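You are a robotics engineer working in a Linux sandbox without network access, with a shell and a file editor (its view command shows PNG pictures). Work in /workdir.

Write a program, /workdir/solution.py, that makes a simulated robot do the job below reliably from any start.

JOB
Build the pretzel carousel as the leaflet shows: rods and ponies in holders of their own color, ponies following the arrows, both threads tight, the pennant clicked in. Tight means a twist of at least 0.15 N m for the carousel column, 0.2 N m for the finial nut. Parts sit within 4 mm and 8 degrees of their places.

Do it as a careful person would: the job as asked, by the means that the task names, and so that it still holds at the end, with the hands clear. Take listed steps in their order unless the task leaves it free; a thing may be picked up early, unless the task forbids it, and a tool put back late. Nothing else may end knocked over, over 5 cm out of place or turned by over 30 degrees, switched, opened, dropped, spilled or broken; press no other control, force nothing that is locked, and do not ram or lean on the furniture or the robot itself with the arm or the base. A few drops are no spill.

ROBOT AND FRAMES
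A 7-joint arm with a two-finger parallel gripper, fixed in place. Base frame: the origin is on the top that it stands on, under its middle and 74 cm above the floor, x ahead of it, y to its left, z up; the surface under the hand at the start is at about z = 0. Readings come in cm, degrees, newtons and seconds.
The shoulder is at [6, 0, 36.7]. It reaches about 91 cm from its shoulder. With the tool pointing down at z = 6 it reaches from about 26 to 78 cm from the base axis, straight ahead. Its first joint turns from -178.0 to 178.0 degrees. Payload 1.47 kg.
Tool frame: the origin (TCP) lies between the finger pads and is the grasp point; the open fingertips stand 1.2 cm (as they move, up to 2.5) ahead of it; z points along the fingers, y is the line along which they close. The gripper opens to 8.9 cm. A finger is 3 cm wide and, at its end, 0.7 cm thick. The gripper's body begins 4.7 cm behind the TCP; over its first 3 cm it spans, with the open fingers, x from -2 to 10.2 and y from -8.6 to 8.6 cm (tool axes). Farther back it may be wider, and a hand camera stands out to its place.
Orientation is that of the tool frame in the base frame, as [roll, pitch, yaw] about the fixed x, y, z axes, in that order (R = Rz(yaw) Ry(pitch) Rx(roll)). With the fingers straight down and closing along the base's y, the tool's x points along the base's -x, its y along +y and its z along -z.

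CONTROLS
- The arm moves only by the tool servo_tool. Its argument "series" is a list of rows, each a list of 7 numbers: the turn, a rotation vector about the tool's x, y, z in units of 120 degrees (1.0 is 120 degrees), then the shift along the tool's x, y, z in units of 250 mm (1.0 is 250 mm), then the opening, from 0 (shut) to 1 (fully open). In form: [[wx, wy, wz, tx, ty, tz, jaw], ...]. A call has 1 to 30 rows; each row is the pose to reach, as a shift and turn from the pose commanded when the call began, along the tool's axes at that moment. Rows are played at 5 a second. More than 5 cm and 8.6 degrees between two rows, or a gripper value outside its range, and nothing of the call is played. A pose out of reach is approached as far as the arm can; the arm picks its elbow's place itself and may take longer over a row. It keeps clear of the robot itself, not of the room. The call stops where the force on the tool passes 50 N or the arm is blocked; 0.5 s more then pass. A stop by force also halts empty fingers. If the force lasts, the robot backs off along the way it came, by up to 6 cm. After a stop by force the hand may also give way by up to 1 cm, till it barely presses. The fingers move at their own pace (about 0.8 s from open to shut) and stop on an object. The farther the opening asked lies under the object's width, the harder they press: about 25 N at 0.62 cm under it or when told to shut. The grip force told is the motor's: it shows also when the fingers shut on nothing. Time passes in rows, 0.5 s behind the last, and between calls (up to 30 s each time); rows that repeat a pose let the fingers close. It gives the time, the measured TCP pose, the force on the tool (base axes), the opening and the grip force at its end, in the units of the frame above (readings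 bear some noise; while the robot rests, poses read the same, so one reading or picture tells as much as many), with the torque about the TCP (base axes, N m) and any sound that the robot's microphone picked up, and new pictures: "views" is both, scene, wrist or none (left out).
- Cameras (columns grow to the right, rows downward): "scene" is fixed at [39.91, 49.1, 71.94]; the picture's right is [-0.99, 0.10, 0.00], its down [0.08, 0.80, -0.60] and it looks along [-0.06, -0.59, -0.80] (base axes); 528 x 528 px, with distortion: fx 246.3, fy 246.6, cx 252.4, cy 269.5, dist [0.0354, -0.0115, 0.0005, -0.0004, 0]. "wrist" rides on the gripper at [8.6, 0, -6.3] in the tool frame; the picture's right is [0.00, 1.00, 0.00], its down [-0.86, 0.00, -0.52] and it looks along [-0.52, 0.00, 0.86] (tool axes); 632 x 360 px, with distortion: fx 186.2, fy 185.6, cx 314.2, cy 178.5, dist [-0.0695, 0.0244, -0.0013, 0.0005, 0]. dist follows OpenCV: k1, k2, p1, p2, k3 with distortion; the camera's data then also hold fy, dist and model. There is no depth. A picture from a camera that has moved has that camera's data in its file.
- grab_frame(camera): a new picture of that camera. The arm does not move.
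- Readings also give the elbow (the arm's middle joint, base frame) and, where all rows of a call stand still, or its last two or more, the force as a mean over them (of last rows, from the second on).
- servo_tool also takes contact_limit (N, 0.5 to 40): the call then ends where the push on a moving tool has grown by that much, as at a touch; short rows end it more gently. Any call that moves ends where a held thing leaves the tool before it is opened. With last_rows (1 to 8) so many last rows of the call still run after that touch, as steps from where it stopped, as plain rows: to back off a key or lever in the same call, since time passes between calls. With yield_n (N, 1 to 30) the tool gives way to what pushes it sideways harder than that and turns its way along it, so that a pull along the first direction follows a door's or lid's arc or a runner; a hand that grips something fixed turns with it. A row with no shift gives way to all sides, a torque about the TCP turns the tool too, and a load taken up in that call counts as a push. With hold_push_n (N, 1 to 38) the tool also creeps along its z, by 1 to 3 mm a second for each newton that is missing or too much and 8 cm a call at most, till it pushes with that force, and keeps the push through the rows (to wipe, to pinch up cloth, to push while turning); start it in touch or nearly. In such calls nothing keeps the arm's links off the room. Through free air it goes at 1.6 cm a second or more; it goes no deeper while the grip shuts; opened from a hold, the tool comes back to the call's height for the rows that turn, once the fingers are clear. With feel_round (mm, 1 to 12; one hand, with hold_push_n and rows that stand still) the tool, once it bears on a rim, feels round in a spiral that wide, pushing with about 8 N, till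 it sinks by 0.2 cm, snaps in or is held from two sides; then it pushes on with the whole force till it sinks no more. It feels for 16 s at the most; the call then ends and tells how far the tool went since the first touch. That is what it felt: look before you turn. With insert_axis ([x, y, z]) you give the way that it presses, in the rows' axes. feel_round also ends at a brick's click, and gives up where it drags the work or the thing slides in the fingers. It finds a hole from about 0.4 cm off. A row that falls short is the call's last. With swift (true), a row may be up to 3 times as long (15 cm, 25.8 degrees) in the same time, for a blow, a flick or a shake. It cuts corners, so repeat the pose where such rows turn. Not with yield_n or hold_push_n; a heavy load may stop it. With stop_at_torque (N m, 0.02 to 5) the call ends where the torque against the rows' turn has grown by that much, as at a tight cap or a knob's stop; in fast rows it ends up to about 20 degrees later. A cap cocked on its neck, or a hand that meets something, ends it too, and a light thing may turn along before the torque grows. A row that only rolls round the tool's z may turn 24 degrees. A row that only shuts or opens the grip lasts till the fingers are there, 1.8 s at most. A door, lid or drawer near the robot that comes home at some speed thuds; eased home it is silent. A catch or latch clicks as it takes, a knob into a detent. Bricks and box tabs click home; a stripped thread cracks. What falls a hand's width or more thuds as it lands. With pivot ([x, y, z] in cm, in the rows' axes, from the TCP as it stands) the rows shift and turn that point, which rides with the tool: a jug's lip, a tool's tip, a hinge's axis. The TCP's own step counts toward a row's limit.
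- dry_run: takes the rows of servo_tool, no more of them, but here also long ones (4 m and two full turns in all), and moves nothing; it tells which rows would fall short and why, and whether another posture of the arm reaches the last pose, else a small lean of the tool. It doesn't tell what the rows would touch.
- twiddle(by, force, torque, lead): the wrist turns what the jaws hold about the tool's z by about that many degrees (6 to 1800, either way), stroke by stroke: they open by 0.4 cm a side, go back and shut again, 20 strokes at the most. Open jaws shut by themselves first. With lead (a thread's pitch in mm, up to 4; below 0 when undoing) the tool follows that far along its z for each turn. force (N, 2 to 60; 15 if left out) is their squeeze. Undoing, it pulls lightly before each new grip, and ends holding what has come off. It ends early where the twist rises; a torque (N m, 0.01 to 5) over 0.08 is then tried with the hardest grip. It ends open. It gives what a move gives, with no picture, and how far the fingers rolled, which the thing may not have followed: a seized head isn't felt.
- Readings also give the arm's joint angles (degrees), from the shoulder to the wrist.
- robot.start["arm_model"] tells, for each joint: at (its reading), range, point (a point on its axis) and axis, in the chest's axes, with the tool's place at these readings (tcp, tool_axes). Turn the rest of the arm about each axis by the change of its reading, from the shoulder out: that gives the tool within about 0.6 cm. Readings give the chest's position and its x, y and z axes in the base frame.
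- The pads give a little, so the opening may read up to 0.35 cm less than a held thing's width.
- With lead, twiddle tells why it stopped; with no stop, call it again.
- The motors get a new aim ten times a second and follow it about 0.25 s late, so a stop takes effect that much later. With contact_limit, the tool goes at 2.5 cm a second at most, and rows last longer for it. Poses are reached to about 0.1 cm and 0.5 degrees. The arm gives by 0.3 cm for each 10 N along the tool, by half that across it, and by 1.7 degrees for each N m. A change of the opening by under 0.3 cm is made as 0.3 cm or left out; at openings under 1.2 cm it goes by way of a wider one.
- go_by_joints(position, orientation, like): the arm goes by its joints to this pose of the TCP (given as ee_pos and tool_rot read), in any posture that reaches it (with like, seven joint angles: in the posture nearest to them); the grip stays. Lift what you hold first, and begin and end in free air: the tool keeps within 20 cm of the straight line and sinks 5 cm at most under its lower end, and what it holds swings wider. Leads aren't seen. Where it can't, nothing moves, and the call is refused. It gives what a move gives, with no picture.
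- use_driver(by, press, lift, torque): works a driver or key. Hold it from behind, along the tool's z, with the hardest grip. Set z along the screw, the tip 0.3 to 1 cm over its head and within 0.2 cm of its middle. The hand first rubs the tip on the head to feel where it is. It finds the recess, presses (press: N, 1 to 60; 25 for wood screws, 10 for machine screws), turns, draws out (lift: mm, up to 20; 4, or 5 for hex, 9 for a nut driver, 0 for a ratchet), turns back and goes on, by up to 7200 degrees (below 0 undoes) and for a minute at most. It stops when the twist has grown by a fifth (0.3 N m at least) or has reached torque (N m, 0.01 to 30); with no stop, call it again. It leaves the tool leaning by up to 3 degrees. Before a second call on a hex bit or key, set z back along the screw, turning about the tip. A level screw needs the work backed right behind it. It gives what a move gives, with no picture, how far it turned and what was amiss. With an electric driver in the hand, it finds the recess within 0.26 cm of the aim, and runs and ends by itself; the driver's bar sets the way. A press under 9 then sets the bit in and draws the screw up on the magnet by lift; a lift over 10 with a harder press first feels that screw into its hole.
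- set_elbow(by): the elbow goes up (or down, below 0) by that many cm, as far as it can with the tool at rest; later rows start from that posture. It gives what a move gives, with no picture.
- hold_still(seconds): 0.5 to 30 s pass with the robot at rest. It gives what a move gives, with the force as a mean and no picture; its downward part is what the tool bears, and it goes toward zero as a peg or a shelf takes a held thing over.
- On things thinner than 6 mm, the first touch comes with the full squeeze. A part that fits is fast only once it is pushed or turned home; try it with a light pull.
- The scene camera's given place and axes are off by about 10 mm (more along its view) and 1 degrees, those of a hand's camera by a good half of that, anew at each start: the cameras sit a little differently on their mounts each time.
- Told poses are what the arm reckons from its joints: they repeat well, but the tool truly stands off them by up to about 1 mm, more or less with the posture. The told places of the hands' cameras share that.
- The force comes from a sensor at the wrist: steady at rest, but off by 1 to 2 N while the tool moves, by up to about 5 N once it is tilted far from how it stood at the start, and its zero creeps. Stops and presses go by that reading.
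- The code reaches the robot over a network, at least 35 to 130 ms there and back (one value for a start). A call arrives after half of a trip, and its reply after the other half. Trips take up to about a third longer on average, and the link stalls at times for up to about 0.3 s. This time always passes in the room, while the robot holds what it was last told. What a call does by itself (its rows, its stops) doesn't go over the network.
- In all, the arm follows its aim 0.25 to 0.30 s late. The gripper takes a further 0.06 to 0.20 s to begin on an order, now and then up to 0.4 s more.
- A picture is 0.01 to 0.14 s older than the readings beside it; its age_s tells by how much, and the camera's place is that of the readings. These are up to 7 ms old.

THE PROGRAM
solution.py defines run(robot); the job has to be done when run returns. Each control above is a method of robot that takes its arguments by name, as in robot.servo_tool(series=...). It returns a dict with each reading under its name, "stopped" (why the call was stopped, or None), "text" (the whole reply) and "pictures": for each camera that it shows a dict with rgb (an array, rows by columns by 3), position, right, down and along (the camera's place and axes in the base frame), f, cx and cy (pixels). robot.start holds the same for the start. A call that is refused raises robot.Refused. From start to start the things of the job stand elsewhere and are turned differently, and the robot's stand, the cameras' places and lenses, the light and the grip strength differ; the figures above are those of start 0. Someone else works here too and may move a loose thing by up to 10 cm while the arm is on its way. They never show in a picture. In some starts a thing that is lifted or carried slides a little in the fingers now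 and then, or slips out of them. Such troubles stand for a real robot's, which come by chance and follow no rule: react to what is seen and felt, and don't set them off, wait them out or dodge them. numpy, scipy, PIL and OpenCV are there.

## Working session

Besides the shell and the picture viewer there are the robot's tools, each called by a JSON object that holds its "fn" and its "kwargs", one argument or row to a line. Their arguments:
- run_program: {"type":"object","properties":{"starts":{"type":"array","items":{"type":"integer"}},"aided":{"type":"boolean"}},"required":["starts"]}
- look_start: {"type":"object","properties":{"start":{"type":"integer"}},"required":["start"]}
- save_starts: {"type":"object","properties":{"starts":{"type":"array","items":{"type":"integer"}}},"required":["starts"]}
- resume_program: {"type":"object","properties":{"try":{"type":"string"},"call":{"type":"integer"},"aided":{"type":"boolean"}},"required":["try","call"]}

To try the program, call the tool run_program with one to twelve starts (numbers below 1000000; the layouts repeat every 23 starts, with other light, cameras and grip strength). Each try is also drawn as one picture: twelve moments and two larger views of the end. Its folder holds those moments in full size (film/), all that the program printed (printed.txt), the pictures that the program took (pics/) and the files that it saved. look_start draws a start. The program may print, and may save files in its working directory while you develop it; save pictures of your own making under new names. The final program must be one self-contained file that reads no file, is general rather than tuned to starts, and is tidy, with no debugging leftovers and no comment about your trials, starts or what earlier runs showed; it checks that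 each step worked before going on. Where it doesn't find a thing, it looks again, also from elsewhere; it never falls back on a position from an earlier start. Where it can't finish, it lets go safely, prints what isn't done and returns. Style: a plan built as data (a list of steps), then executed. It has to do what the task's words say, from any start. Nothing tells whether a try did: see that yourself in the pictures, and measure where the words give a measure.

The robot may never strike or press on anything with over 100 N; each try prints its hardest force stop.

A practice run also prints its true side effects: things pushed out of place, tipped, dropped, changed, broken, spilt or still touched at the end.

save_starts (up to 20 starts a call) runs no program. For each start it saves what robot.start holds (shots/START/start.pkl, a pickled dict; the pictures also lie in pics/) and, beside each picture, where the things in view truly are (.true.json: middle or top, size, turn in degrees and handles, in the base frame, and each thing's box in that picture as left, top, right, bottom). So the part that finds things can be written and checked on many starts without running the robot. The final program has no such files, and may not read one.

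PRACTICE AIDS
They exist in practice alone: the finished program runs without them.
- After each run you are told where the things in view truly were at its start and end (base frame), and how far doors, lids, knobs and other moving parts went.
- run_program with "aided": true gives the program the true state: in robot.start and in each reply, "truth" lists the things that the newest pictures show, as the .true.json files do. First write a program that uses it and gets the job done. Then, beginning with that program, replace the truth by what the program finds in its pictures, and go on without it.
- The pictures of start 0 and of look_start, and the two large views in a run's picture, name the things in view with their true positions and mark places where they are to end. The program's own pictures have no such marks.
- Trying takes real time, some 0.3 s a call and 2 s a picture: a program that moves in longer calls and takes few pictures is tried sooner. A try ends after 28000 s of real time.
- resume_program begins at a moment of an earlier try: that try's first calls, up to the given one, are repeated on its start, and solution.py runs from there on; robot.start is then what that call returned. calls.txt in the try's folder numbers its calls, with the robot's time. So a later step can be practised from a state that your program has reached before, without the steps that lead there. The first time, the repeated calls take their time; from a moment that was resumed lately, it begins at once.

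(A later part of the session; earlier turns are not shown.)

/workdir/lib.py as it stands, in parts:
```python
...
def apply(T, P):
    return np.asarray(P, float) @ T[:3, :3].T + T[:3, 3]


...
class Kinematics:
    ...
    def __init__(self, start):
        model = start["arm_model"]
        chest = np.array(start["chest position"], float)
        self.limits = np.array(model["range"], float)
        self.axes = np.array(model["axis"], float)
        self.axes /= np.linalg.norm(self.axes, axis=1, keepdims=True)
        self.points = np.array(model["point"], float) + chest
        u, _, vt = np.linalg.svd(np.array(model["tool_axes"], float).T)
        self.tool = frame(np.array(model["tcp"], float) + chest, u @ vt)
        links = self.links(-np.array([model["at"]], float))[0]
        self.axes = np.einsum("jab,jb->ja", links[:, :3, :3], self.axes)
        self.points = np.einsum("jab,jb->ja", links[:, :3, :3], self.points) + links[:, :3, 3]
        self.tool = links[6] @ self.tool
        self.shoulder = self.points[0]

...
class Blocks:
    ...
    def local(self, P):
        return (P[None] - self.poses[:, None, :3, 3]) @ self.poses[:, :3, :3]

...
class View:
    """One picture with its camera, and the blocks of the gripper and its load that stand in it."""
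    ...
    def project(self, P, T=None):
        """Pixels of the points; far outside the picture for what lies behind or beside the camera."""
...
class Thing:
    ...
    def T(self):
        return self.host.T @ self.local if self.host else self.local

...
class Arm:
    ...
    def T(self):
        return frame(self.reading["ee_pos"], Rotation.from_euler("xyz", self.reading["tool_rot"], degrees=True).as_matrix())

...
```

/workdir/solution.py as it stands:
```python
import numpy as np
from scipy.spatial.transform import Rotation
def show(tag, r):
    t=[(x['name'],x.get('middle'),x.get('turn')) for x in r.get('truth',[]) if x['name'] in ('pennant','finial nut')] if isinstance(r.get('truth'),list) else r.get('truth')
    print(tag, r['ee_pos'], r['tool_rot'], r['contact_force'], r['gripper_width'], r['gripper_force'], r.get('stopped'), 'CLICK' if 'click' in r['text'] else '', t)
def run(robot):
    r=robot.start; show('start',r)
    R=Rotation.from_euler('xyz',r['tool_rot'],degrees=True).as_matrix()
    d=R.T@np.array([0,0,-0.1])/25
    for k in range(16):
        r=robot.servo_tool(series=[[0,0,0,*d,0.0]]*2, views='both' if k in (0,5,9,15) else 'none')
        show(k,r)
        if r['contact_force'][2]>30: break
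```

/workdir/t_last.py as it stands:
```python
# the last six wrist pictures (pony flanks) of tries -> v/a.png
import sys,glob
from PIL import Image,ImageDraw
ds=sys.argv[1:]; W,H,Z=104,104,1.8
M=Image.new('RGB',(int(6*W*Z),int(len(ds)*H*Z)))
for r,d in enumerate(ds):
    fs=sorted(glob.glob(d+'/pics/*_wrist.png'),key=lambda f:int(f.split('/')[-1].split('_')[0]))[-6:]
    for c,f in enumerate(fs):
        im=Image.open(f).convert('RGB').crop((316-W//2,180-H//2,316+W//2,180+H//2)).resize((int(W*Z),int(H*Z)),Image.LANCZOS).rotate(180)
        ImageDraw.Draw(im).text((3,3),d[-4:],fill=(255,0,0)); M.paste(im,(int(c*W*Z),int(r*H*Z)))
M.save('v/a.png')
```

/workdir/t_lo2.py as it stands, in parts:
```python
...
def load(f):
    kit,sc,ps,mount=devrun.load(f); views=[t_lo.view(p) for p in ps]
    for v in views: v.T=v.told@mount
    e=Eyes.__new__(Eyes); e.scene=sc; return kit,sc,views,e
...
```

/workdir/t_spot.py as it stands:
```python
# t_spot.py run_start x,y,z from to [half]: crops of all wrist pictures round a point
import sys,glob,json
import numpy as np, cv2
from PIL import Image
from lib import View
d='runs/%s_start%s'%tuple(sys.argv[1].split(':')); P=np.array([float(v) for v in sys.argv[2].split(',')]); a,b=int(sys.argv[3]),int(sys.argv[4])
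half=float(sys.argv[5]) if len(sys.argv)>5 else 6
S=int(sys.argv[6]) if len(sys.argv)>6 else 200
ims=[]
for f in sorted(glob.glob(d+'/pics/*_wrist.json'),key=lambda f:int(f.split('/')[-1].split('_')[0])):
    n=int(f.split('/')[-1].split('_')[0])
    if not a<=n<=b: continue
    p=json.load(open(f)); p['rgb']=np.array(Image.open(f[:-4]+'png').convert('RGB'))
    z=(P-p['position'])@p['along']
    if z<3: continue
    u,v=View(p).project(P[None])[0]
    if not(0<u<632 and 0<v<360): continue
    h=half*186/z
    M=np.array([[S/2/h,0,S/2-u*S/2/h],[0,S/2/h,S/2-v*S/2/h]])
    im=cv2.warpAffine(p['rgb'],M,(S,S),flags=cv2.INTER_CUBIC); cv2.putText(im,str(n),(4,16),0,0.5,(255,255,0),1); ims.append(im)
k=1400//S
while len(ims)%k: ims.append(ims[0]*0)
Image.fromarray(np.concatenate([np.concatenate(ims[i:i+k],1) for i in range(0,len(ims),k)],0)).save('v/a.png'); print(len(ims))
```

{"fn": "resume_program", "kwargs": {
  "try": "067_start1080",
  "call": 1298,
  "aided": true
}}

```text
start 1080: the program ran to its end; ended at 2708 s after 16 calls; force stops 0; side effects: cr flag is still touched; picture: runs/068_start1080/film.png
truly, at the start (base frame, cm): carousel base middle [39.5, 8.1, 2.1], turned 51.0 degrees; rod guide middle [64.7, 13.2, 1.0], turned -137.0 degrees; pink pretzel rod middle [25.6, -1.4, 7.4], turned 43.0 degrees; white pretzel rod middle [33.4, -9.8, 7.4], turned 43.0 degrees; pink pretzel rod middle [28.2, -4.2, 7.4], turned 43.0 degrees; white pretzel rod middle [35.9, -12.6, 7.4], turned 43.0 degrees; pink pretzel rod middle [30.8, -7.0, 7.4], turned 43.0 degrees; white pretzel rod middle [38.5, -15.4, 7.4], turned 43.0 degrees; blue pony middle [16.9, -14.5, 4.0], turned -126.0 degrees; yellow pony middle [21.7, -18.0, 4.0],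 turned -126.0 degrees; purple pony middle [26.6, -21.5, 4.0], turned -126.0 degrees; blue pony middle [11.9, -21.5, 4.0], turned -126.0 degrees; yellow pony middle [16.7, -25.0, 4.0], turned -126.0 degrees; purple pony middle [21.6, -28.5, 4.0], turned -126.0 degrees; striped canopy middle [79.3, 26.1, 2.9], turned -147.0 degrees; carousel column middle [47.1, 28.2, 1.1], turned -6.0 degrees
truly, at the end (base frame, cm): carousel base middle [39.5, 8.1, 2.1], turned 51.0 degrees; rod guide middle [39.5, 8.1, 11.4], turned -132.0 degrees; pink pretzel rod middle [42.6, 5.6, 8.8], turned -24.0 degrees; white pretzel rod middle [43.2, 9.5, 8.8], turned 97.0 degrees; pink pretzel rod middle [35.7, 6.7, 8.8], turned -24.0 degrees; white pretzel rod middle [38.8, 4.2, 8.8], turned 6.0 degrees; pink pretzel rod middle [40.1, 12.1, 8.8], turned 111.0 degrees; white pretzel rod middle [36.4, 10.7, 8.8], turned 141.0 degrees; yellow pony middle [25.6, -30.4, 0.9], turned -151.0 degrees; purple pony middle [46.8, 7.0, 5.6], turned 81.0 degrees; blue pony middle [44.1, 13.8, 5.6], turned 141.0 degrees; yellow pony middle [36.8, 15.0, 5.6], turned -159.0 degrees; purple pony middle [37.1, 36.8, 0.4], turned 17.0 degrees; striped canopy middle [79.6, 26.0, 2.9], turned -146.0 degrees; carousel column middle [39.5, 8.1, 11.2], turned 70.0 degrees; finial nut middle [39.5, 8.1, 20.2], turned 108.0 degrees
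start [39.47, 8.03, 26.1] [180.0, -14.9, 50.4] [-2.6, 0.0, 0.6] 0.61 26.7 stopped in row 7: the force on the tool changed by as much as was asked; the commanded pose now lies on the row's line, as far along as the tool got  []
0 [39.48, 8.03, 26.1] [180.0, -14.9, 50.4] [-2.8, 0.1, 2.4] 0.61 26.5 None  [('finial nut', None, None)]
1 [39.5, 8.03, 26.1] [180.0, -14.9, 50.4] [-3.6, 0.4, 4.6] 0.61 27.0 None  [('finial nut', None, None)]
2 [39.49, 8.03, 26.1] [179.9, -15.0, 50.4] [-3.0, 0.0, 5.9] 0.61 27.0 None  [('finial nut', None, None)]
3 [39.52, 8.03, 26.1] [-179.9, -14.8, 50.4] [-5.6, 0.3, 8.6] 0.61 26.7 None  [('finial nut', None, None)]
4 [39.51, 8.03, 26.1] [180.0, -14.9, 50.4] [-5.2, 0.2, 10.0] 0.61 27.1 None  [('finial nut', None, None)]
5 [39.52, 8.02, 26.09] [180.0, -14.9, 50.4] [-5.9, 0.1, 12.0] 0.61 27.4 None  [('finial nut', None, None)]
6 [39.53, 8.03, 26.1] [180.0, -14.9, 50.4] [-7.0, 0.0, 14.0] 0.61 26.7 None  [('finial nut', None, None)]
7 [39.56, 8.05, 26.09] [180.0, -14.9, 50.4] [-7.5, 0.5, 15.8] 0.61 27.0 None  [('finial nut', None, None)]
8 [39.58, 8.07, 26.06] [180.0, -15.0, 50.4] [-8.1, 1.1, 17.6] 0.61 26.4 None  [('finial nut', None, None)]
9 [39.59, 8.08, 26.04] [179.9, -15.3, 50.4] [-8.1, 2.3, 19.3] 0.61 26.9 None  [('finial nut', None, None)]
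10 [39.64, 8.13, 26.0] [179.8, -15.3, 50.4] [-7.5, 2.4, 19.2] 0.61 26.8 None  [('finial nut', None, None)]
11 [39.67, 8.15, 25.96] [179.8, -15.3, 50.4] [-7.8, 3.0, 19.9] 0.61 26.6 None  [('finial nut', None, None)]
12 [39.71, 8.2, 25.86] [179.8, -15.5, 50.5] [-7.0, 5.3, 19.7] 0.61 26.9 None  [('finial nut', None, None)]
13 [39.72, 8.2, 25.86] [179.8, -15.6, 50.5] [-7.8, 5.0, 21.7] 0.61 27.5 None  [('finial nut', None, None)]
14 [39.73, 8.21, 25.71] [179.8, -15.6, 50.5] [-7.1, 5.6, 20.9] 0.61 27.0 None  [('finial nut', None, None)]
15 [39.75, 8.23, 25.66] [179.8, -15.6, 50.5] [-7.8, 5.5, 22.4] 0.61 26.7 None  [('finial nut', None, None)]
```

```bash
cd /workdir && cp lib.py solution.py && python3 t_last.py runs/067_start107[0-5] && cp v/a.png v/b.png && python3 t_last.py runs/067_start107[6-9] runs/067_start1081; cat t_pin.py | head -30; cat t_pv.py | head -30
```

```text
import glob,re
for d in sorted(glob.glob('runs/0[3-9]*')):
    try: L=open(d+'/log.txt').read()
    except FileNotFoundError: continue
    if int(d[5:8])<38 or 'done: screw on the finial' not in L: continue
    L=L.split('done: screw on the finial')[1].split('done: click')[0].split('\n'); out=[]; z=None; on=0
    for i,l in enumerate(L):
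        k=re.search(r' t [\d.]+ (\[.*?\]) (\[.*?\]) F (\[.*?\]).* w ([\d.]+)',l)
        if l.startswith('##'): out.append('!'); continue
        if not k: continue
        p,r,F=map(eval,k.groups()[:3]); w=float(k.group(4)); nx=L[i+1] if i+1<len(L) and L[i+1].startswith('    [') else ''
        if "3.0}" in l and .3<w<1: z0=z; out.append('|lean%d t%.2f'%(r[1],z-p[2])); on=1
        elif on and 'feel' in l: out.append('f%.2f'%(z0-p[2]))
        elif on and '4.0}' in l and w>.3: out.append('t%.2f'%(z0-p[2]))
        if on and 'snap' in nx: out.append('SNAP%s(%.0fN%s)'%('' if w>.3 else '2',Fz,' %.2f'%(z0-p[2]) if w>.3 else ''))
        if on==1 and w>1: out.append('open@%.2f'%(z0-z)); on=2
        if 'thud' in nx: out.append('THUD')
        z=p[2]; Fz=F[2]
    print(d[5:].replace('_start',':'),*out[:16])
import pickle,devrun,cv2,sys,re
from lib import *
ims=[]
for a in sys.argv[1:]:
    d='runs/'+a.replace(':','_start')+'/'; L=open(d+'log.txt').read().split('done: screw on the finial')[1]
    n=int(re.findall(r'pic p(\d+)',L.split("'contact_limit': 3.0")[0])[-1])
    e=devrun.load(d+'s%03d.pkl'%n); pic=pickle.load(open(d+'p%03d.pkl'%n,'rb')); t=e.arm.guests[0]
    v=View(pic,e.mount); P=apply(t.T,(0,0,1.2)); u,w=v.project(P[None])[0]; S=380; h=3.6*186/norm(P-v.eye)
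    M=np.array([[S/2/h,0,S/2-u*S/2/h],[0,S/2/h,S/2-w*S/2/h]]); im=cv2.warpAffine(v.rgb,M,(S,S),flags=cv2.INTER_CUBIC)
    nut=[x for x in e.scene.things if x.shape is NUT][0]
    for Q,c in ((apply(t.T,[(0,0,0),(0,0,1),(0,0,2),(0,0,4.45),(3.5,0,3)]),(255,0,0)),(apply(nut.T,ring(.46,2.7,10)),(0,0,255))):
        for x in v.project(Q): cv2.circle(im,tuple((M@np.r_[x,1]).astype(int)),2,c,-1)
    cv2.putText(im,a,(4,16),0,.5,(255,255,0)); ims.append(im)
while len(ims)%3: ims.append(0*ims[0])
cv2.imwrite('v/a.png',np.vstack([np.hstack(ims[i:i+3]) for i in range(0,len(ims),3)])[...,::-1])
```

View /workdir/v/b.png

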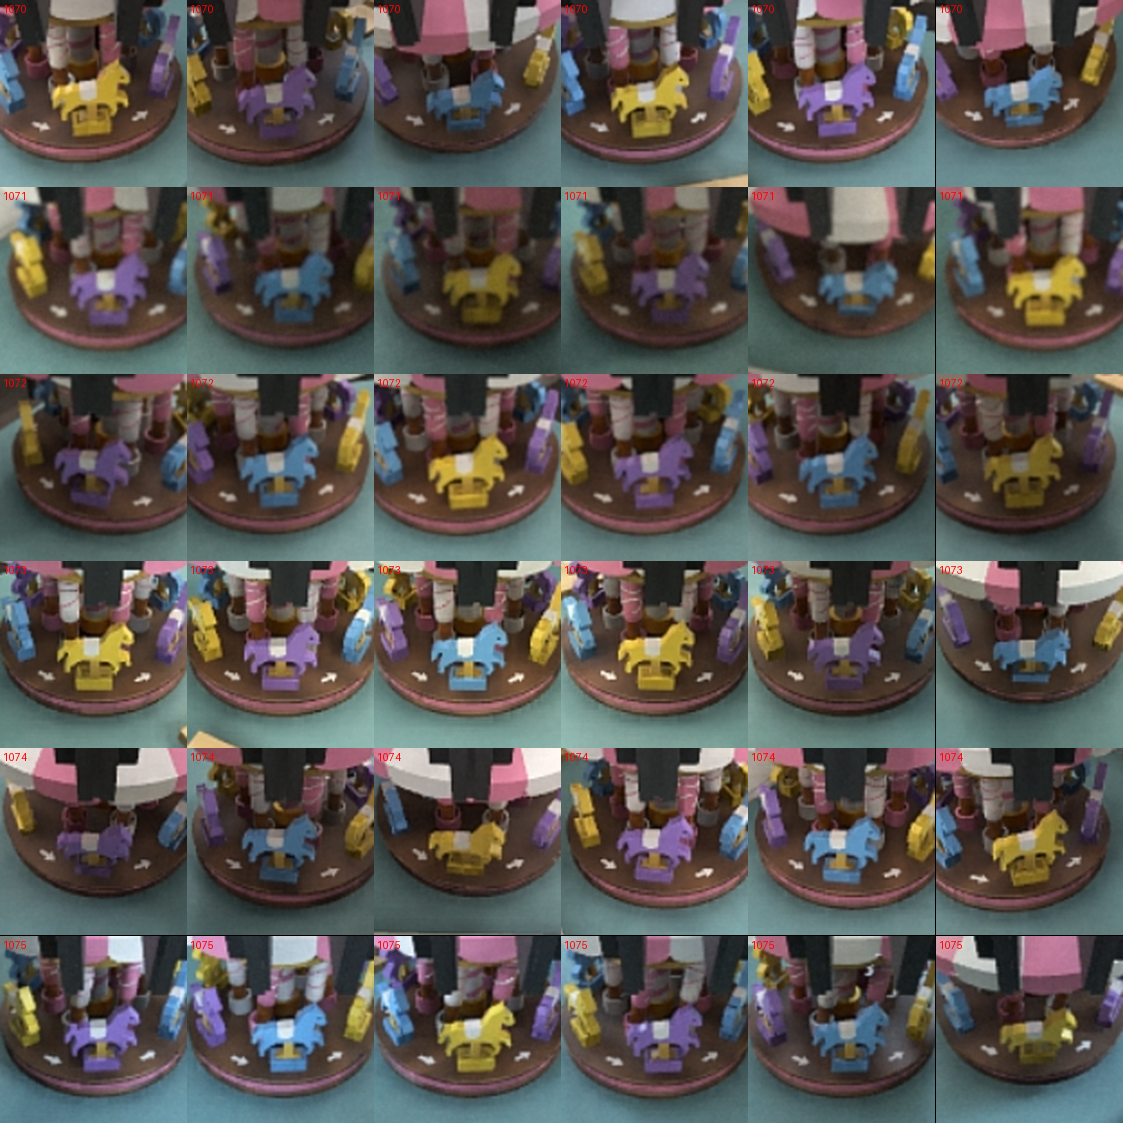

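View /workdir/v/a.png

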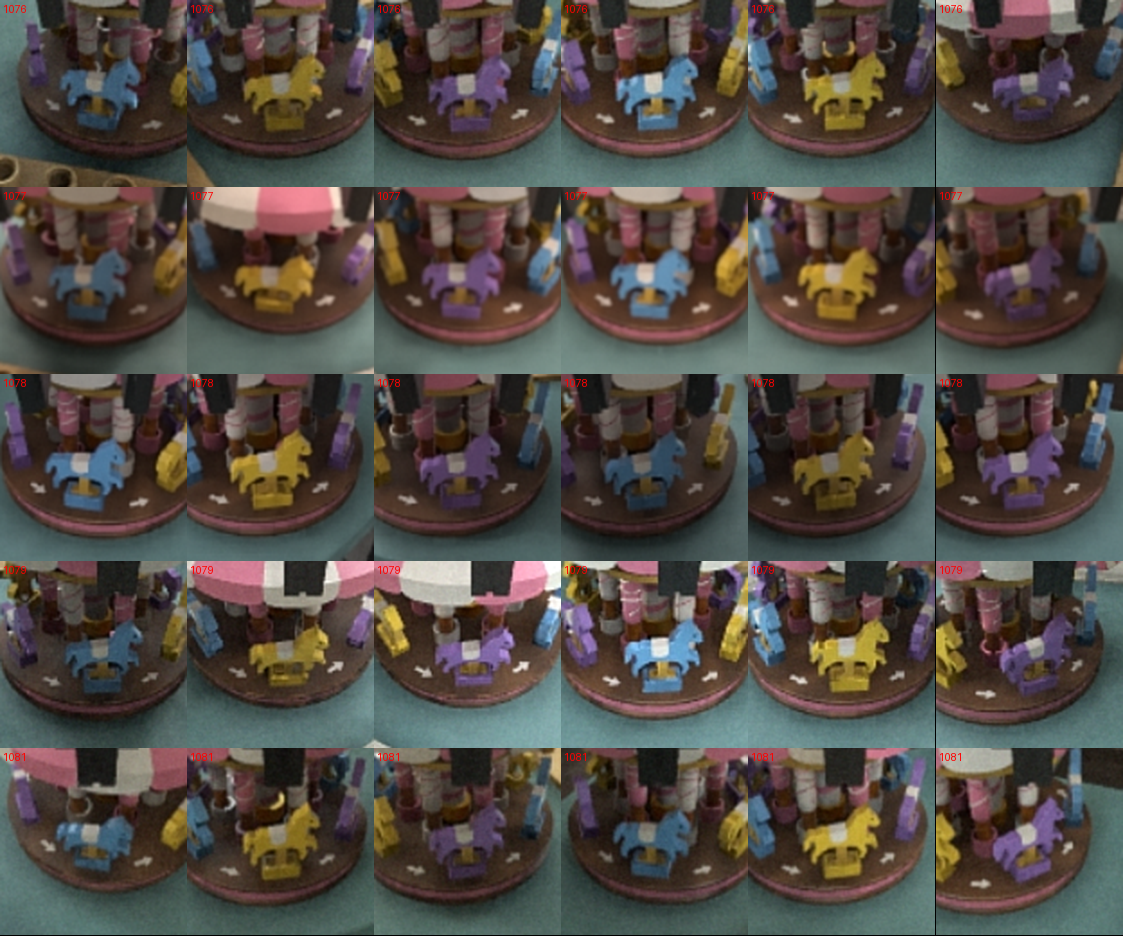

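View /workdir/runs/067_start1081/film.png

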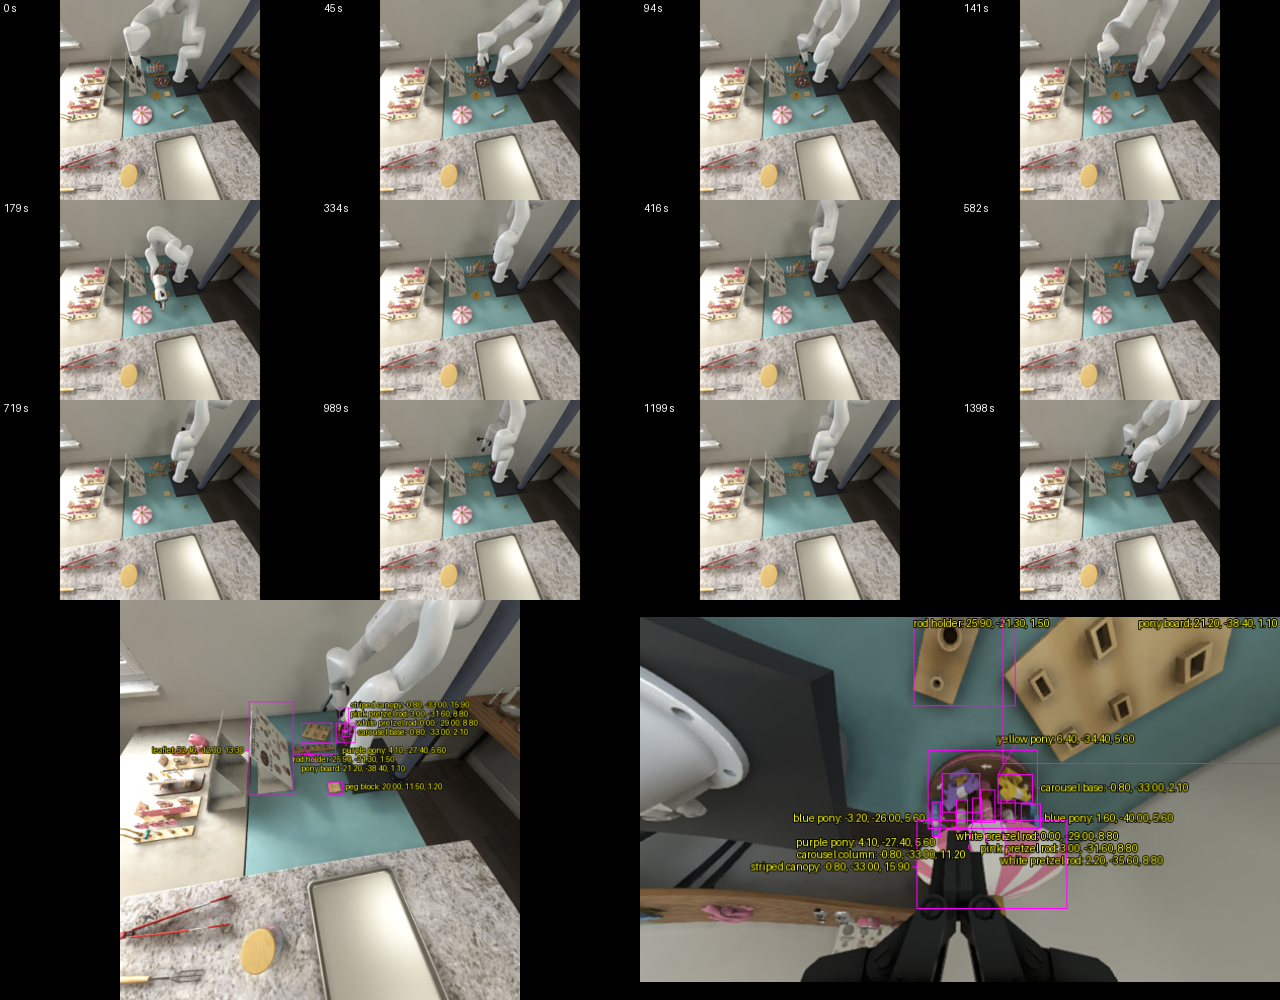

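```bash
cd /workdir && n=$(ls runs/067_start1081/pics | sort -n | tail -1 | cut -d_ -f1); python3 t_spot.py 067:1081 -0.8,-33,21 $((n-32)) $n 6 200; python3 t_pin.py; grep -h "pennant:" runs/0{44,46,52,60,61,67}_*/printed.txt | sort | uniq -c; grep -l "pennant:" runs/0{44,46,52,60,61,67}_*/printed.txt
```

```text
7
041:230 |lean15 t0.76 t0.76 f1.73 open@1.78 SNAP2(14N) !
041:231 |lean30 t1.25 t1.57 open@1.83 SNAP2(17N) !
041:232 |lean0 t1.05 t1.62 open@1.82 SNAP2(12N) !
041:233 |lean15 t1.07 t1.14 f1.86 SNAP(11N 1.97) open@1.97 !
041:234 |lean-14 t1.02 t0.99 f1.78 open@1.81 SNAP2(12N) !
041:235 |lean29 t1.77 open@1.80 SNAP2(17N) !
041:236 |lean0 t1.19 t1.15 f1.83 open@1.95 SNAP2(13N) !
041:237 |lean15 t1.03 t1.01 f1.81 open@1.81 SNAP2(14N) !
041:238 |lean0 t1.12 t1.17 f1.86 open@1.89 SNAP2(12N) !
041:239 |lean30 t0.89 t0.94 f1.81 open@1.81 SNAP2(12N) !
041:240 !
041:241 |lean45 t0.89 t0.89 f1.83 open@1.90 SNAP2(12N) !
042:240 |lean0 t0.93 t0.95 f1.76 open@1.85 SNAP2(16N) !
042:242 |lean14 t1.10 t1.14 f1.79 open@1.83 SNAP2(14N) !
042:243 |lean0 t0.81 t0.81 f1.52 open@1.68 SNAP2(12N) !
042:244 |lean38 t1.00 t1.07 f1.87 SNAP(11N 2.00) open@2.00 !
042:245 |lean37 t1.81 open@1.85 SNAP2(14N) !
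042:246 |lean29 t1.84 open@1.89 SNAP2(13N) !
042:247 |lean29 t0.99 t1.04 f1.85 SNAP(12N 1.97) open@1.97 !
042:248 |lean45 t0.82 t0.82 f1.77 open@1.80 SNAP2(14N) !
042:249 |lean-30 t2.05 open@2.10 SNAP2(15N) !
042:250 |lean0 t1.09 t1.21 f1.96 open@1.96 SNAP2(15N) !
042:251 |lean30 t2.37 SNAP(12N 2.45) open@2.45 !
042:252 |lean-14 t1.22 t1.80 open@1.84 SNAP2(15N) !
043:243 |lean0 t0.79 t0.79 f1.76 open@1.78 SNAP2(12N) !
043:245 |lean37 t1.16 t1.85 open@1.88 SNAP2(14N) !
043:249 |lean-30 t1.86 open@1.90 SNAP2(14N) !
043:251 |lean30 t0.84 t0.84 f1.82 open@1.86 SNAP2(10N) !
047:1025 |lean0 t1.44 open@1.80 SNAP2(15N) !
047:1026 |lean38 t1.09 t1.13 f1.86 open@1.89 SNAP2(14N) !
047:1029 |lean-15 t1.19 t1.20 f1.71 open@1.83 SNAP2(17N) !
047:1031 |lean-30 t1.23 t1.23 f2.55 open@2.76 ! ! ! ! ! ! ! ! ! ! ! !
047:1034 !
050:1012 !
050:1016 ! ! ! ! ! ! ! ! ! ! ! ! ! !
050:1019 ! THUD ! |lean-30 t4.25 open@4.25 t4.63 ! t4.63 THUD ! t4.59 SNAP2(15N) !
050:1022 ! THUD ! ! ! ! ! ! ! ! ! ! ! ! !
050:1031 ! ! ! ! ! ! ! ! ! ! ! ! !
051:2300 |lean15 t1.20 t1.75 open@1.85 SNAP2(15N) !
051:2302 |lean0 t1.14 t1.77 open@1.85 SNAP2(13N) !
051:2306 |lean0 t0.78 t0.78 f1.77 open@1.80 SNAP2(13N) !
051:2312 |lean15 t0.81 t0.83 f1.68 open@1.75 SNAP2(14N) !
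051:2313 ! |lean15 t0.73 t0.73 f1.65 SNAP(11N 1.82) open@1.82 !
051:2314 |lean-30 t1.51 open@1.82 SNAP2(12N) !
051:2317 ! |lean29 t1.84 open@1.93 SNAP2(14N) !
051:2318 !
051:2319 |lean-30 t1.75 open@1.77 SNAP2(14N) !
051:2322 |lean-15 t0.83 t0.84 f1.78 open@1.81 SNAP2(13N) !
058:1036 |lean29 t1.42 open@1.84 SNAP2(15N) !
059:1036 |lean29 t1.08 t1.04 f1.84 open@1.85 SNAP2(14N) !
059:1039 |lean-15 t1.07 t1.07 f1.82 SNAP(17N 1.94) open@1.94 !
059:1040 |lean38 t1.01 t1.20 f1.70 SNAP(11N 1.95) open@1.95 !
059:1042 |lean14 t1.14 t1.80 SNAP(11N 1.93) open@1.93 !
059:2312 |lean15 t0.78 t0.78 f1.71 open@1.79 SNAP2(14N) !
059:2317 |lean-14 t1.22 t1.23 f1.85 open@1.88 SNAP2(16N) !
059:2318 |lean38 t1.00 t1.00 f1.81 open@1.83 SNAP2(14N) !
059:2322 |lean-14 t1.79 open@1.81 SNAP2(14N) !
064:1053 |lean38 t1.60 open@1.91 SNAP2(14N) !
064:1059 |lean29 t0.89 t0.89 f1.85 open@1.89 SNAP2(12N) !
064:1066 |lean0 t1.15 t1.46 SNAP(12N 1.88) open@1.88 !
064:1067 |lean29 t1.19 t1.19 f1.82 SNAP(7N 1.96) open@1.96 !
065:1029 |lean30 t0.84 t0.86 f1.72 open@1.78 SNAP2(15N) !
065:1031 |lean-29 t1.34 open@1.36 THUD ! ! ! ! ! ! ! ! ! ! ! ! !
065:1034 |lean-15 t1.34 t1.70 open@2.07 SNAP2(12N) !
065:1066 |lean0 t1.81 SNAP(13N 1.94) open@1.94 !
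065:1067 |lean29 t0.93 t1.04 f1.86 SNAP(10N 1.97) open@1.97 !
065:2318 |lean38 t1.06 t1.13 f1.85 open@1.85 SNAP2(14N) !
      9 click in the pennant: no grip serves for the pennant
      1 click in the pennant: something is in the way
      1 click in the pennant: the arm was stopped on its way: the held thing left the tool; the commanded pose is now the measured one
      1 click in the pennant: the pennant doesn't go in
      2 click in the pennant: the pennant has missed its hole
      1 click in the pennant: the pennant is not where it was
      3 click in the pennant: things don't stand as planned
runs/044_start1014/printed.txt
runs/052_start1042/printed.txt
runs/060_start1047/printed.txt
runs/060_start1049/printed.txt
runs/067_start1080/printed.txt
```

View /workdir/v/a.png

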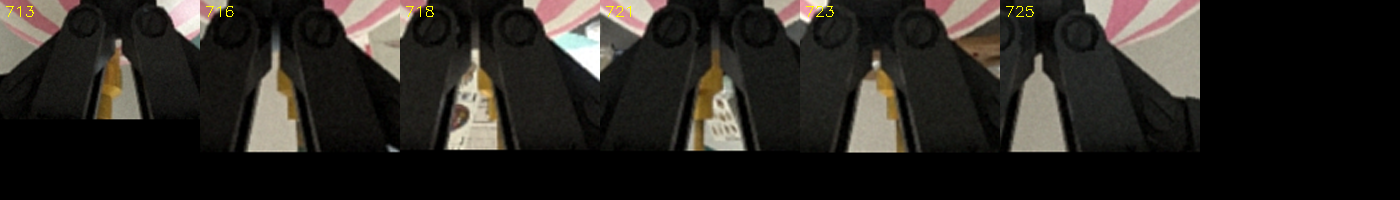

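```bash
cd /workdir && sed -n 1,200p src/l_eyes.py
```

```text
# ---------------------------------------------------------------- looking and finding

ON_THE_TABLE = (1, 1, 0, 0, 0, 5)
NEARLY_KNOWN = (0.4, 0.4, 0.1, 0, 0, 2)
IN_A_HOLDER = (0.25, 0.25, 0.05, 0.2, 0.2, 1.5)
IN_A_ROUND_HOLDER = (0.25, 0.25, 0.05, 0.2, 0.2, 10)
LEANING = (0.2, 0.2, 0.1, 3, 3, 3)
SPINNING = (0.1, 0.1, 0.05, 0, 0, 4)
ANY_WAY = (0.6, 0.6, 0.6, 15, 15, 15)
SLIDING = (0, 0, 0.3, 0, 0, 0)
SLIDING_AND_ROCKING = (0.02, 0.15, 0.3, 4, 0.5, 0)
SLIDING_AND_ROLLING = (0.15, 0.15, 0.4, 4, 5, 0)

# How a thing may have moved in the fingers, the likeliest first: drop, pitch, roll, the spread of the fit and a handicap.
SLIPS = dict.fromkeys((BASE, GUIDE, CANOPY, NUT), [(drop, 0, 0, SLIDING, 0.1 * bool(drop)) for drop in (0, 0.5, 1, -0.5)])
SLIPS[PONY] = [(drop, pitch, 0, SLIDING_AND_ROCKING, 0.1 * bool(drop or pitch))
               for drop, pitch in itertools.product((0, 0.5, -0.6), (0, 6, 12, 18))]
SLIPS[PONY] += [(drop, pitch, roll, SLIDING_AND_ROLLING, 0.18)
                for roll, drop, pitch in itertools.product((0, 12, -12, 25, -25, 38, -38), (0, 0.6, -0.9), (0, 10))]
WIDE_SEARCH = (9, 7, 4, 2.5, 1.5)

# Rounds of a search: the sides to look from (none: all over the table), the distance and the lean of the camera,
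# how many of the earlier views are kept, how far the search reaches and how convincing its result has to be.
SEARCH_ROUNDS = [((-120, 0, 120), 28, -5, 0, 20, 0.7), ((-60, 60, 180), 21, -15, 3, 30, 0.55),
                 ((), 38, 0, 0, 200, 0.7), ((-135, -45, 45, 135), 22, -15, 0, 15, 0.45)]
PONY_HEAD = [(1.3, 0, 4.9), (1.6, 0, 5.3), (2.0, 0, 5.0), (1.0, 0, 4.8)]
ARROW_BARBS = [(0.2, -0.32, 0), (0.2, 0.32, 0), (0.35, -0.25, 0), (0.35, 0.25, 0)]


def least_match(thing):
    """The share of a thing's outline that has to lie on edges; the holders have many faint ones."""
    return 0.3 if thing.shape in CARRIERS else 0.42


class Eyes:
    """Takes pictures with the hand's camera and keeps the scene in step with them."""

    def __init__(self, mover):
        self.mover, self.arm, self.motion, self.scene = mover, mover.arm, mover.motion, mover.scene
        self.mount = np.eye(4)

    def look(self):
        return View(self.arm.picture(), self.mount, hand_blocks(self.arm.width).moved(self.arm.T), bulk(self.arm.guests))

    def views_of(self, target, distance, side=None, lean=-31):
        """A picture of a point from a free place near the wished one, in a list that is empty where there is none."""
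        load = bulk(self.arm.guests).moved(inv(self.arm.T))
        aims = [CAMERA_PLACE + distance * (CAMERA_LOOK + (0, aside, 0)) / math.hypot(1, aside) for aside in (0, 0.9, -0.9)]
        aims = aims[1:] if load.hides(CAMERA_PLACE, np.array(aims[:1]), 0.2)[0] else aims[:1]
        choices = list(itertools.product(range(0, 360, 20), (-60, -45, -31, -15, 0, 15), aims))
        goals = [hand_pose(target, s, t) @ frame(-aim) for s, t, aim in choices]
        options = [(0.5 * strain + abs(t - lean) / 15 + norm(q - self.arm.joints) / 80
                    + (0 if side is None else abs(wrap(s - side)) / 15), goal, q)
                   for (s, t, _), goal, postures in zip(choices, goals, self.motion.postures(goals))
                   for strain, q in postures]
        hiders = STAND + bulk(thing for thing in self.scene.others() if thing.shape is LEAFLET)
        places = ((goal, q) for _, goal, q in sorted(options, key=first)
                  if not hiders.hides(apply(goal, CAMERA_PLACE), target[None])[0])
        return [self.look()] if self.mover.go_to_any(places) else []

    def face(self, thing):
        """A picture of a thing from low down on its outer side, which shows best how it sits."""
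        side = heading((thing.T - thing.root().T)[:3, 3])
        return self.views_of(thing.middle(), 24, side, 15) or [self.look()]

    def survey(self, columns, rows, distance):
        """Pictures that together cover the table."""
        shoulder = self.motion.kin.shoulder * (1, 1, 0)
        spots = [apply(self.scene.table.T, (x, y, 0)) - shoulder for x in columns for y in rows]
        spots = [shoulder + d * np.clip(norm(d), 28, 68) / norm(d) for d in spots]
        views = []
        while spots:
            spots.sort(key=lambda spot: -norm(spot - self.arm.T[:3, 3]))
            views += self.views_of(spots.pop(), distance)
        return views

    def chart(self, views):
        return Chart(self.scene.table, views, STAND + bulk(t for t in self.scene.others() if t.shape is LEAFLET))

    def taken(self, thing):
        return cylinder(11, 0, 8) + bulk(self.scene.others(thing.family()))

    def find(self, thing, chart):
        """Puts a thing where the chart's views show it best; tells whether its colours and its outline bear that out."""
        results, rest = [], thing.rest
        for score, pose in chart.search(thing, rest, self.taken(thing)):
            fit = Fit(thing.put(pose), self.scene, ON_THE_TABLE)
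            adjust([fit], chart.views, WIDE_SEARCH)
            results.append((score * fit.match, score > 0.5 and fit.match > least_match(thing), thing.T))
        _, there, pose = max(results, key=first)
        thing.put(pose, rest=rest)
        return there

    def sees(self, thing, views, spread, least=0.42, focus=None):
        """Fits a thing to the views; tells whether it is there, or gives None where too little of it would show.
        A pony's whole outline is proof enough, whatever a sheen makes of its colour."""
        before, fit = thing.local, Fit(thing, self.scene, spread, focus=focus)
        adjust([fit], views, (6, 4, 2.5, 1.5))
        there, shows = bool(fit.match > least), fit.count >= (40 if thing.shape in CARRIERS else 12)
        if thing.colour and not (thing.shape is PONY and fit.match > 0.75 and fit.count > 60):
            there &= bool(agreement(*thing.painted(thing.shape.spots)[0], views, fit.hiders) > 0.2)
        thing.local = shifted(thing.local, (before - thing.local)[2, 3] * UP) if there and shows else before
        return there if shows else None

    def sits(self, thing, views, least=0.55):
        """Whether the views plainly show a thing where it was put; None where too little of it would show."""
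        with in_thought([thing]):
            return self.sees(thing, views, LEANING, least)

    def pick_out(self, thing, views, spread):
        """A slim outline may catch on the wrong side of its thing: moves it aside where the fit is clearly better from there."""
        def outcome(aside):
            thing.local = shifted(before, aside * across)
            return self.conviction(thing, views, spread) - 0.15 * bool(aside)

        before, across = thing.local, views[0].T[:3, 0] @ thing.host.T[:3, :3]
        thing.local = shifted(before, max((0, 0.45, -0.45), key=outcome) * across)

    def track(self, thing, views, focus=None):
        """Keeps a thing's pose in step with the views."""
        thing = thing.root() if thing.fast else thing
        stands = thing.host and thing.rest == "upright"
        spread = (IN_A_ROUND_HOLDER if thing.seat.turns is ROUND else IN_A_HOLDER) if stands else NEARLY_KNOWN
        if stands and thing.shape in SLIM:
            self.pick_out(thing, views, spread)
        if self.sees(thing, views, spread, least_match(thing), focus) is False:
            raise Missing(thing)

    def track_in_hand(self, thing, views):
        """Notes how the held thing has slid in the fingers, and how a pony has turned. Slim things show too little
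        of that, and so does a thing that is seen end on, or a pony that is seen edge on."""
        start, waist = thing.T, frame((0, 0, 3.3))
        about = frame((start @ waist)[:3, 3], rot("z", heading(self.arm.T[:3, 1]) - 90))
        results, sight = [(0.35, start)], apply(inv(start @ waist), views[0].eye) * (thing.shape is not PONY, 1, 0)
        for drop, pitch, roll, spread, handicap in SLIPS.get(thing.shape, ())[:None if norm(sight) > 1.5 else 1]:
            turned = start @ waist @ frame(R=rot("y", -pitch) @ rot("x", roll)) @ inv(waist)
            thing.local = inv(self.arm.T) @ shifted(turned, -drop * UP)
            fit = Fit(thing, self.scene, spread, about)
            adjust([fit], views, (4, 2.5, 1.5))
            results.append((fit.match - handicap - (fit.count < 12), thing.T))
            if max(results, key=first)[0] > 0.85 - handicap:
                break
        T = max(results, key=first)[1]
        slid = ((start - T) @ waist)[2, 3]
        thing.local = inv(self.arm.T) @ shifted(T, slid * (abs(slid) < 0.35) * UP)

    def hole_offset(self, seat, views):
        """How far the hole in a seat's guide stands to the side of the seat."""
        if not seat.guide:
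            return np.zeros(3)
        self.sees(seat.guide, views, SPINNING)
        return min(apply(seat.guide.T, GUIDE_HOLES) - seat_pose(seat)[:3, 3], key=norm) * (1, 1, 0)

    def conviction(self, thing, views, spread):
        """Fits a thing to the views; tells how well its outline and its colours then agree with them, from 0 to 1."""
        fit = Fit(thing, self.scene, spread)
        adjust([fit], views, (6, 4, 3, 2, 1.5))
        colours = [agreement(colour, P, views, fit.hiders) for colour, P in thing.painted(thing.shape.body + thing.marks)]
        return fit.match * fit.count / (fit.count + 15) * min(1, 0.3 + np.mean(colours))

    def guesses(self, thing, views, seats, spot, reach):
        """Poses that a thing may have within reach of a spot, each with the spread of its fit and a weight."""
        last, shape, chart = thing.T, thing.shape, self.chart(views)
        for seat in (seat for seat in seats if norm(seat_pose(seat)[:3, 3] - spot) < reach + 10):
            turns = seat.turns if len(seat.turns) < 3 else range(0, 360 // len(shape.turns), 20)
            yield from ((seat_pose(seat, turn), LEANING, 1.1) for turn in turns)
        for rest in shape.rests:
            for _, pose in chart.search(thing.put(last), rest, self.taken(thing), spot, reach):
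                yield pose, ON_THE_TABLE, 0.85 if shape in CARRIERS and turn_between(pose, last) > 90 else 1.1
        yield last, ON_THE_TABLE if shape in CARRIERS else ANY_WAY, 1.0
        if shape not in CARRIERS:
            places = chart.places[::2, ::2].reshape(-1, 3)
            places = places[np.linalg.norm((places - spot)[:, :2], axis=1) < reach]
            places, around = np.concatenate([places + z * UP for z in np.arange(0.5, 18)]), self.scene.others([thing])
            places = places[np.abs((self.scene.table.top + bulk(around)).nearest(places) - 2) < 2.5]
            for pose in tumbled_poses(thing, views, [other for other in around if other.shape not in CARRIERS], places):
                yield pose, ANY_WAY, 1.0

    def likeliest(self, thing, views, seats, spot, reach):
        """The most convincing pose of a thing, with its conviction."""
        with in_thought([thing]):
            return max(((weight * self.conviction(thing.put(pose), views, spread), thing.T)
                        for pose, spread, weight in self.guesses(thing, views, seats, spot, reach)), key=first)

    def locate(self, thing, seats):
        """Looks for a thing that may have moved, going on from the likeliest place so far till it is convincing."""
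        seats = self.scene.vacant([seat for seat in (*seats, *thing.berths) if seat], thing)
        if thing.held:
            below, fall = self.scene.obstacles(), (shifted(thing.T, -z * UP) for z in np.arange(0, thing.T[2, 3] + 10, 0.5))
            thing.put(next((T for T in fall if below.gap(moved_balls(T, thing.shape.balls)) < 0.3), thing.T), rest=thing.rest)
        spot, views, best = thing.middle(), [], (0, None)
        for sides, distance, lean, kept, reach, enough in SEARCH_ROUNDS:
            views = views[:kept]
            for side in heading(spot - self.motion.kin.shoulder) + np.array(sides):
                views += self.views_of(spot, distance + 6 * (thing.shape in CARRIERS), side, lean)
            views += [] if sides else self.survey((-45, -15, 15, 45), (-18, 18), distance)
            found = self.likeliest(thing, views, seats, spot, reach) if len(views) > 1 else (0, None)
            best = max(best, found, key=first)
            if best[0] > enough:
                return thing.lay(best[1], seats)
```

```bash
cd /workdir && cat > t_pc.py <<'EOF'
import pickle,devrun,cv2,sys,re,json
from PIL import Image
from lib import *
def crop(v,tag,P=None):
    W,H,Z=70,130,4
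    im=cv2.resize(v.rgb[235-H//2:235+H//2,316-W//2:316+W//2],None,fx=Z,fy=Z,interpolation=cv2.INTER_CUBIC)
    if P is not None:
        for x in v.project(P): cv2.circle(im,tuple(((x+0.5-(316-W//2,235-H//2))*Z).astype(int)),2,(255,0,0),-1)
    im=np.ascontiguousarray(im[::-1,::-1]); cv2.putText(im,tag,(4,16),0,.5,(255,255,0)); return im
ims=[]
for a in sys.argv[1:]:
    d='runs/'+a.replace(':','_start')+'/'; L=open(d+'log.txt').read().split('done: screw on the finial')[1]
    n=int(re.findall(r'pic p(\d+)',L.split("'contact_limit': 3.0")[0])[-1])
    e=devrun.load(d+'s%03d.pkl'%n); pic=pickle.load(open(d+'p%03d.pkl'%n,'rb')); t=e.arm.guests[0]
    v=View(pic,e.mount); Q=[(0,0,0),(0,0,4.45),(3.5,0,3)]
    print(a,np.round(e.arm.T[:3,3],2),np.round(t.local[:3].ravel(),2),pic['position'])
    ims.append(crop(v,a,apply(t.T,Q)))
d='runs/067_start1080/pics/1367_wrist.'
p=json.load(open(d+'json')); p['rgb']=np.array(Image.open(d+'png').convert('RGB')); ims.append(crop(View(p),'1080'))
cv2.imwrite('v/a.png',np.hstack(ims)[...,::-1])
EOF
python3 t_pc.py 051:2322 059:2322 059:2317 065:1034
```

```text
051:2322 [39.4   8.1  28.94] [ 0.97  0.    0.26 -1.14 -0.   -1.    0.   -0.    0.26  0.   -0.97  4.66] [43.62 13.32 37.42]
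059:2322 [39.39  8.01 28.85] [ 0.97 -0.    0.26 -1.09 -0.   -1.    0.    0.    0.26  0.   -0.97  4.64] [43.59 13.29 37.28]
059:2317 [38.93 12.74 28.89] [ 0.97  0.    0.26 -1.11 -0.   -1.   -0.    0.    0.26 -0.   -0.97  4.69] [41.94 18.77 37.35]
065:1034 [39.46  8.03 28.84] [ 0.97  0.    0.26 -1.16 -0.   -1.   -0.    0.    0.26  0.   -0.97  4.66] [43.7  13.23 37.31]
```

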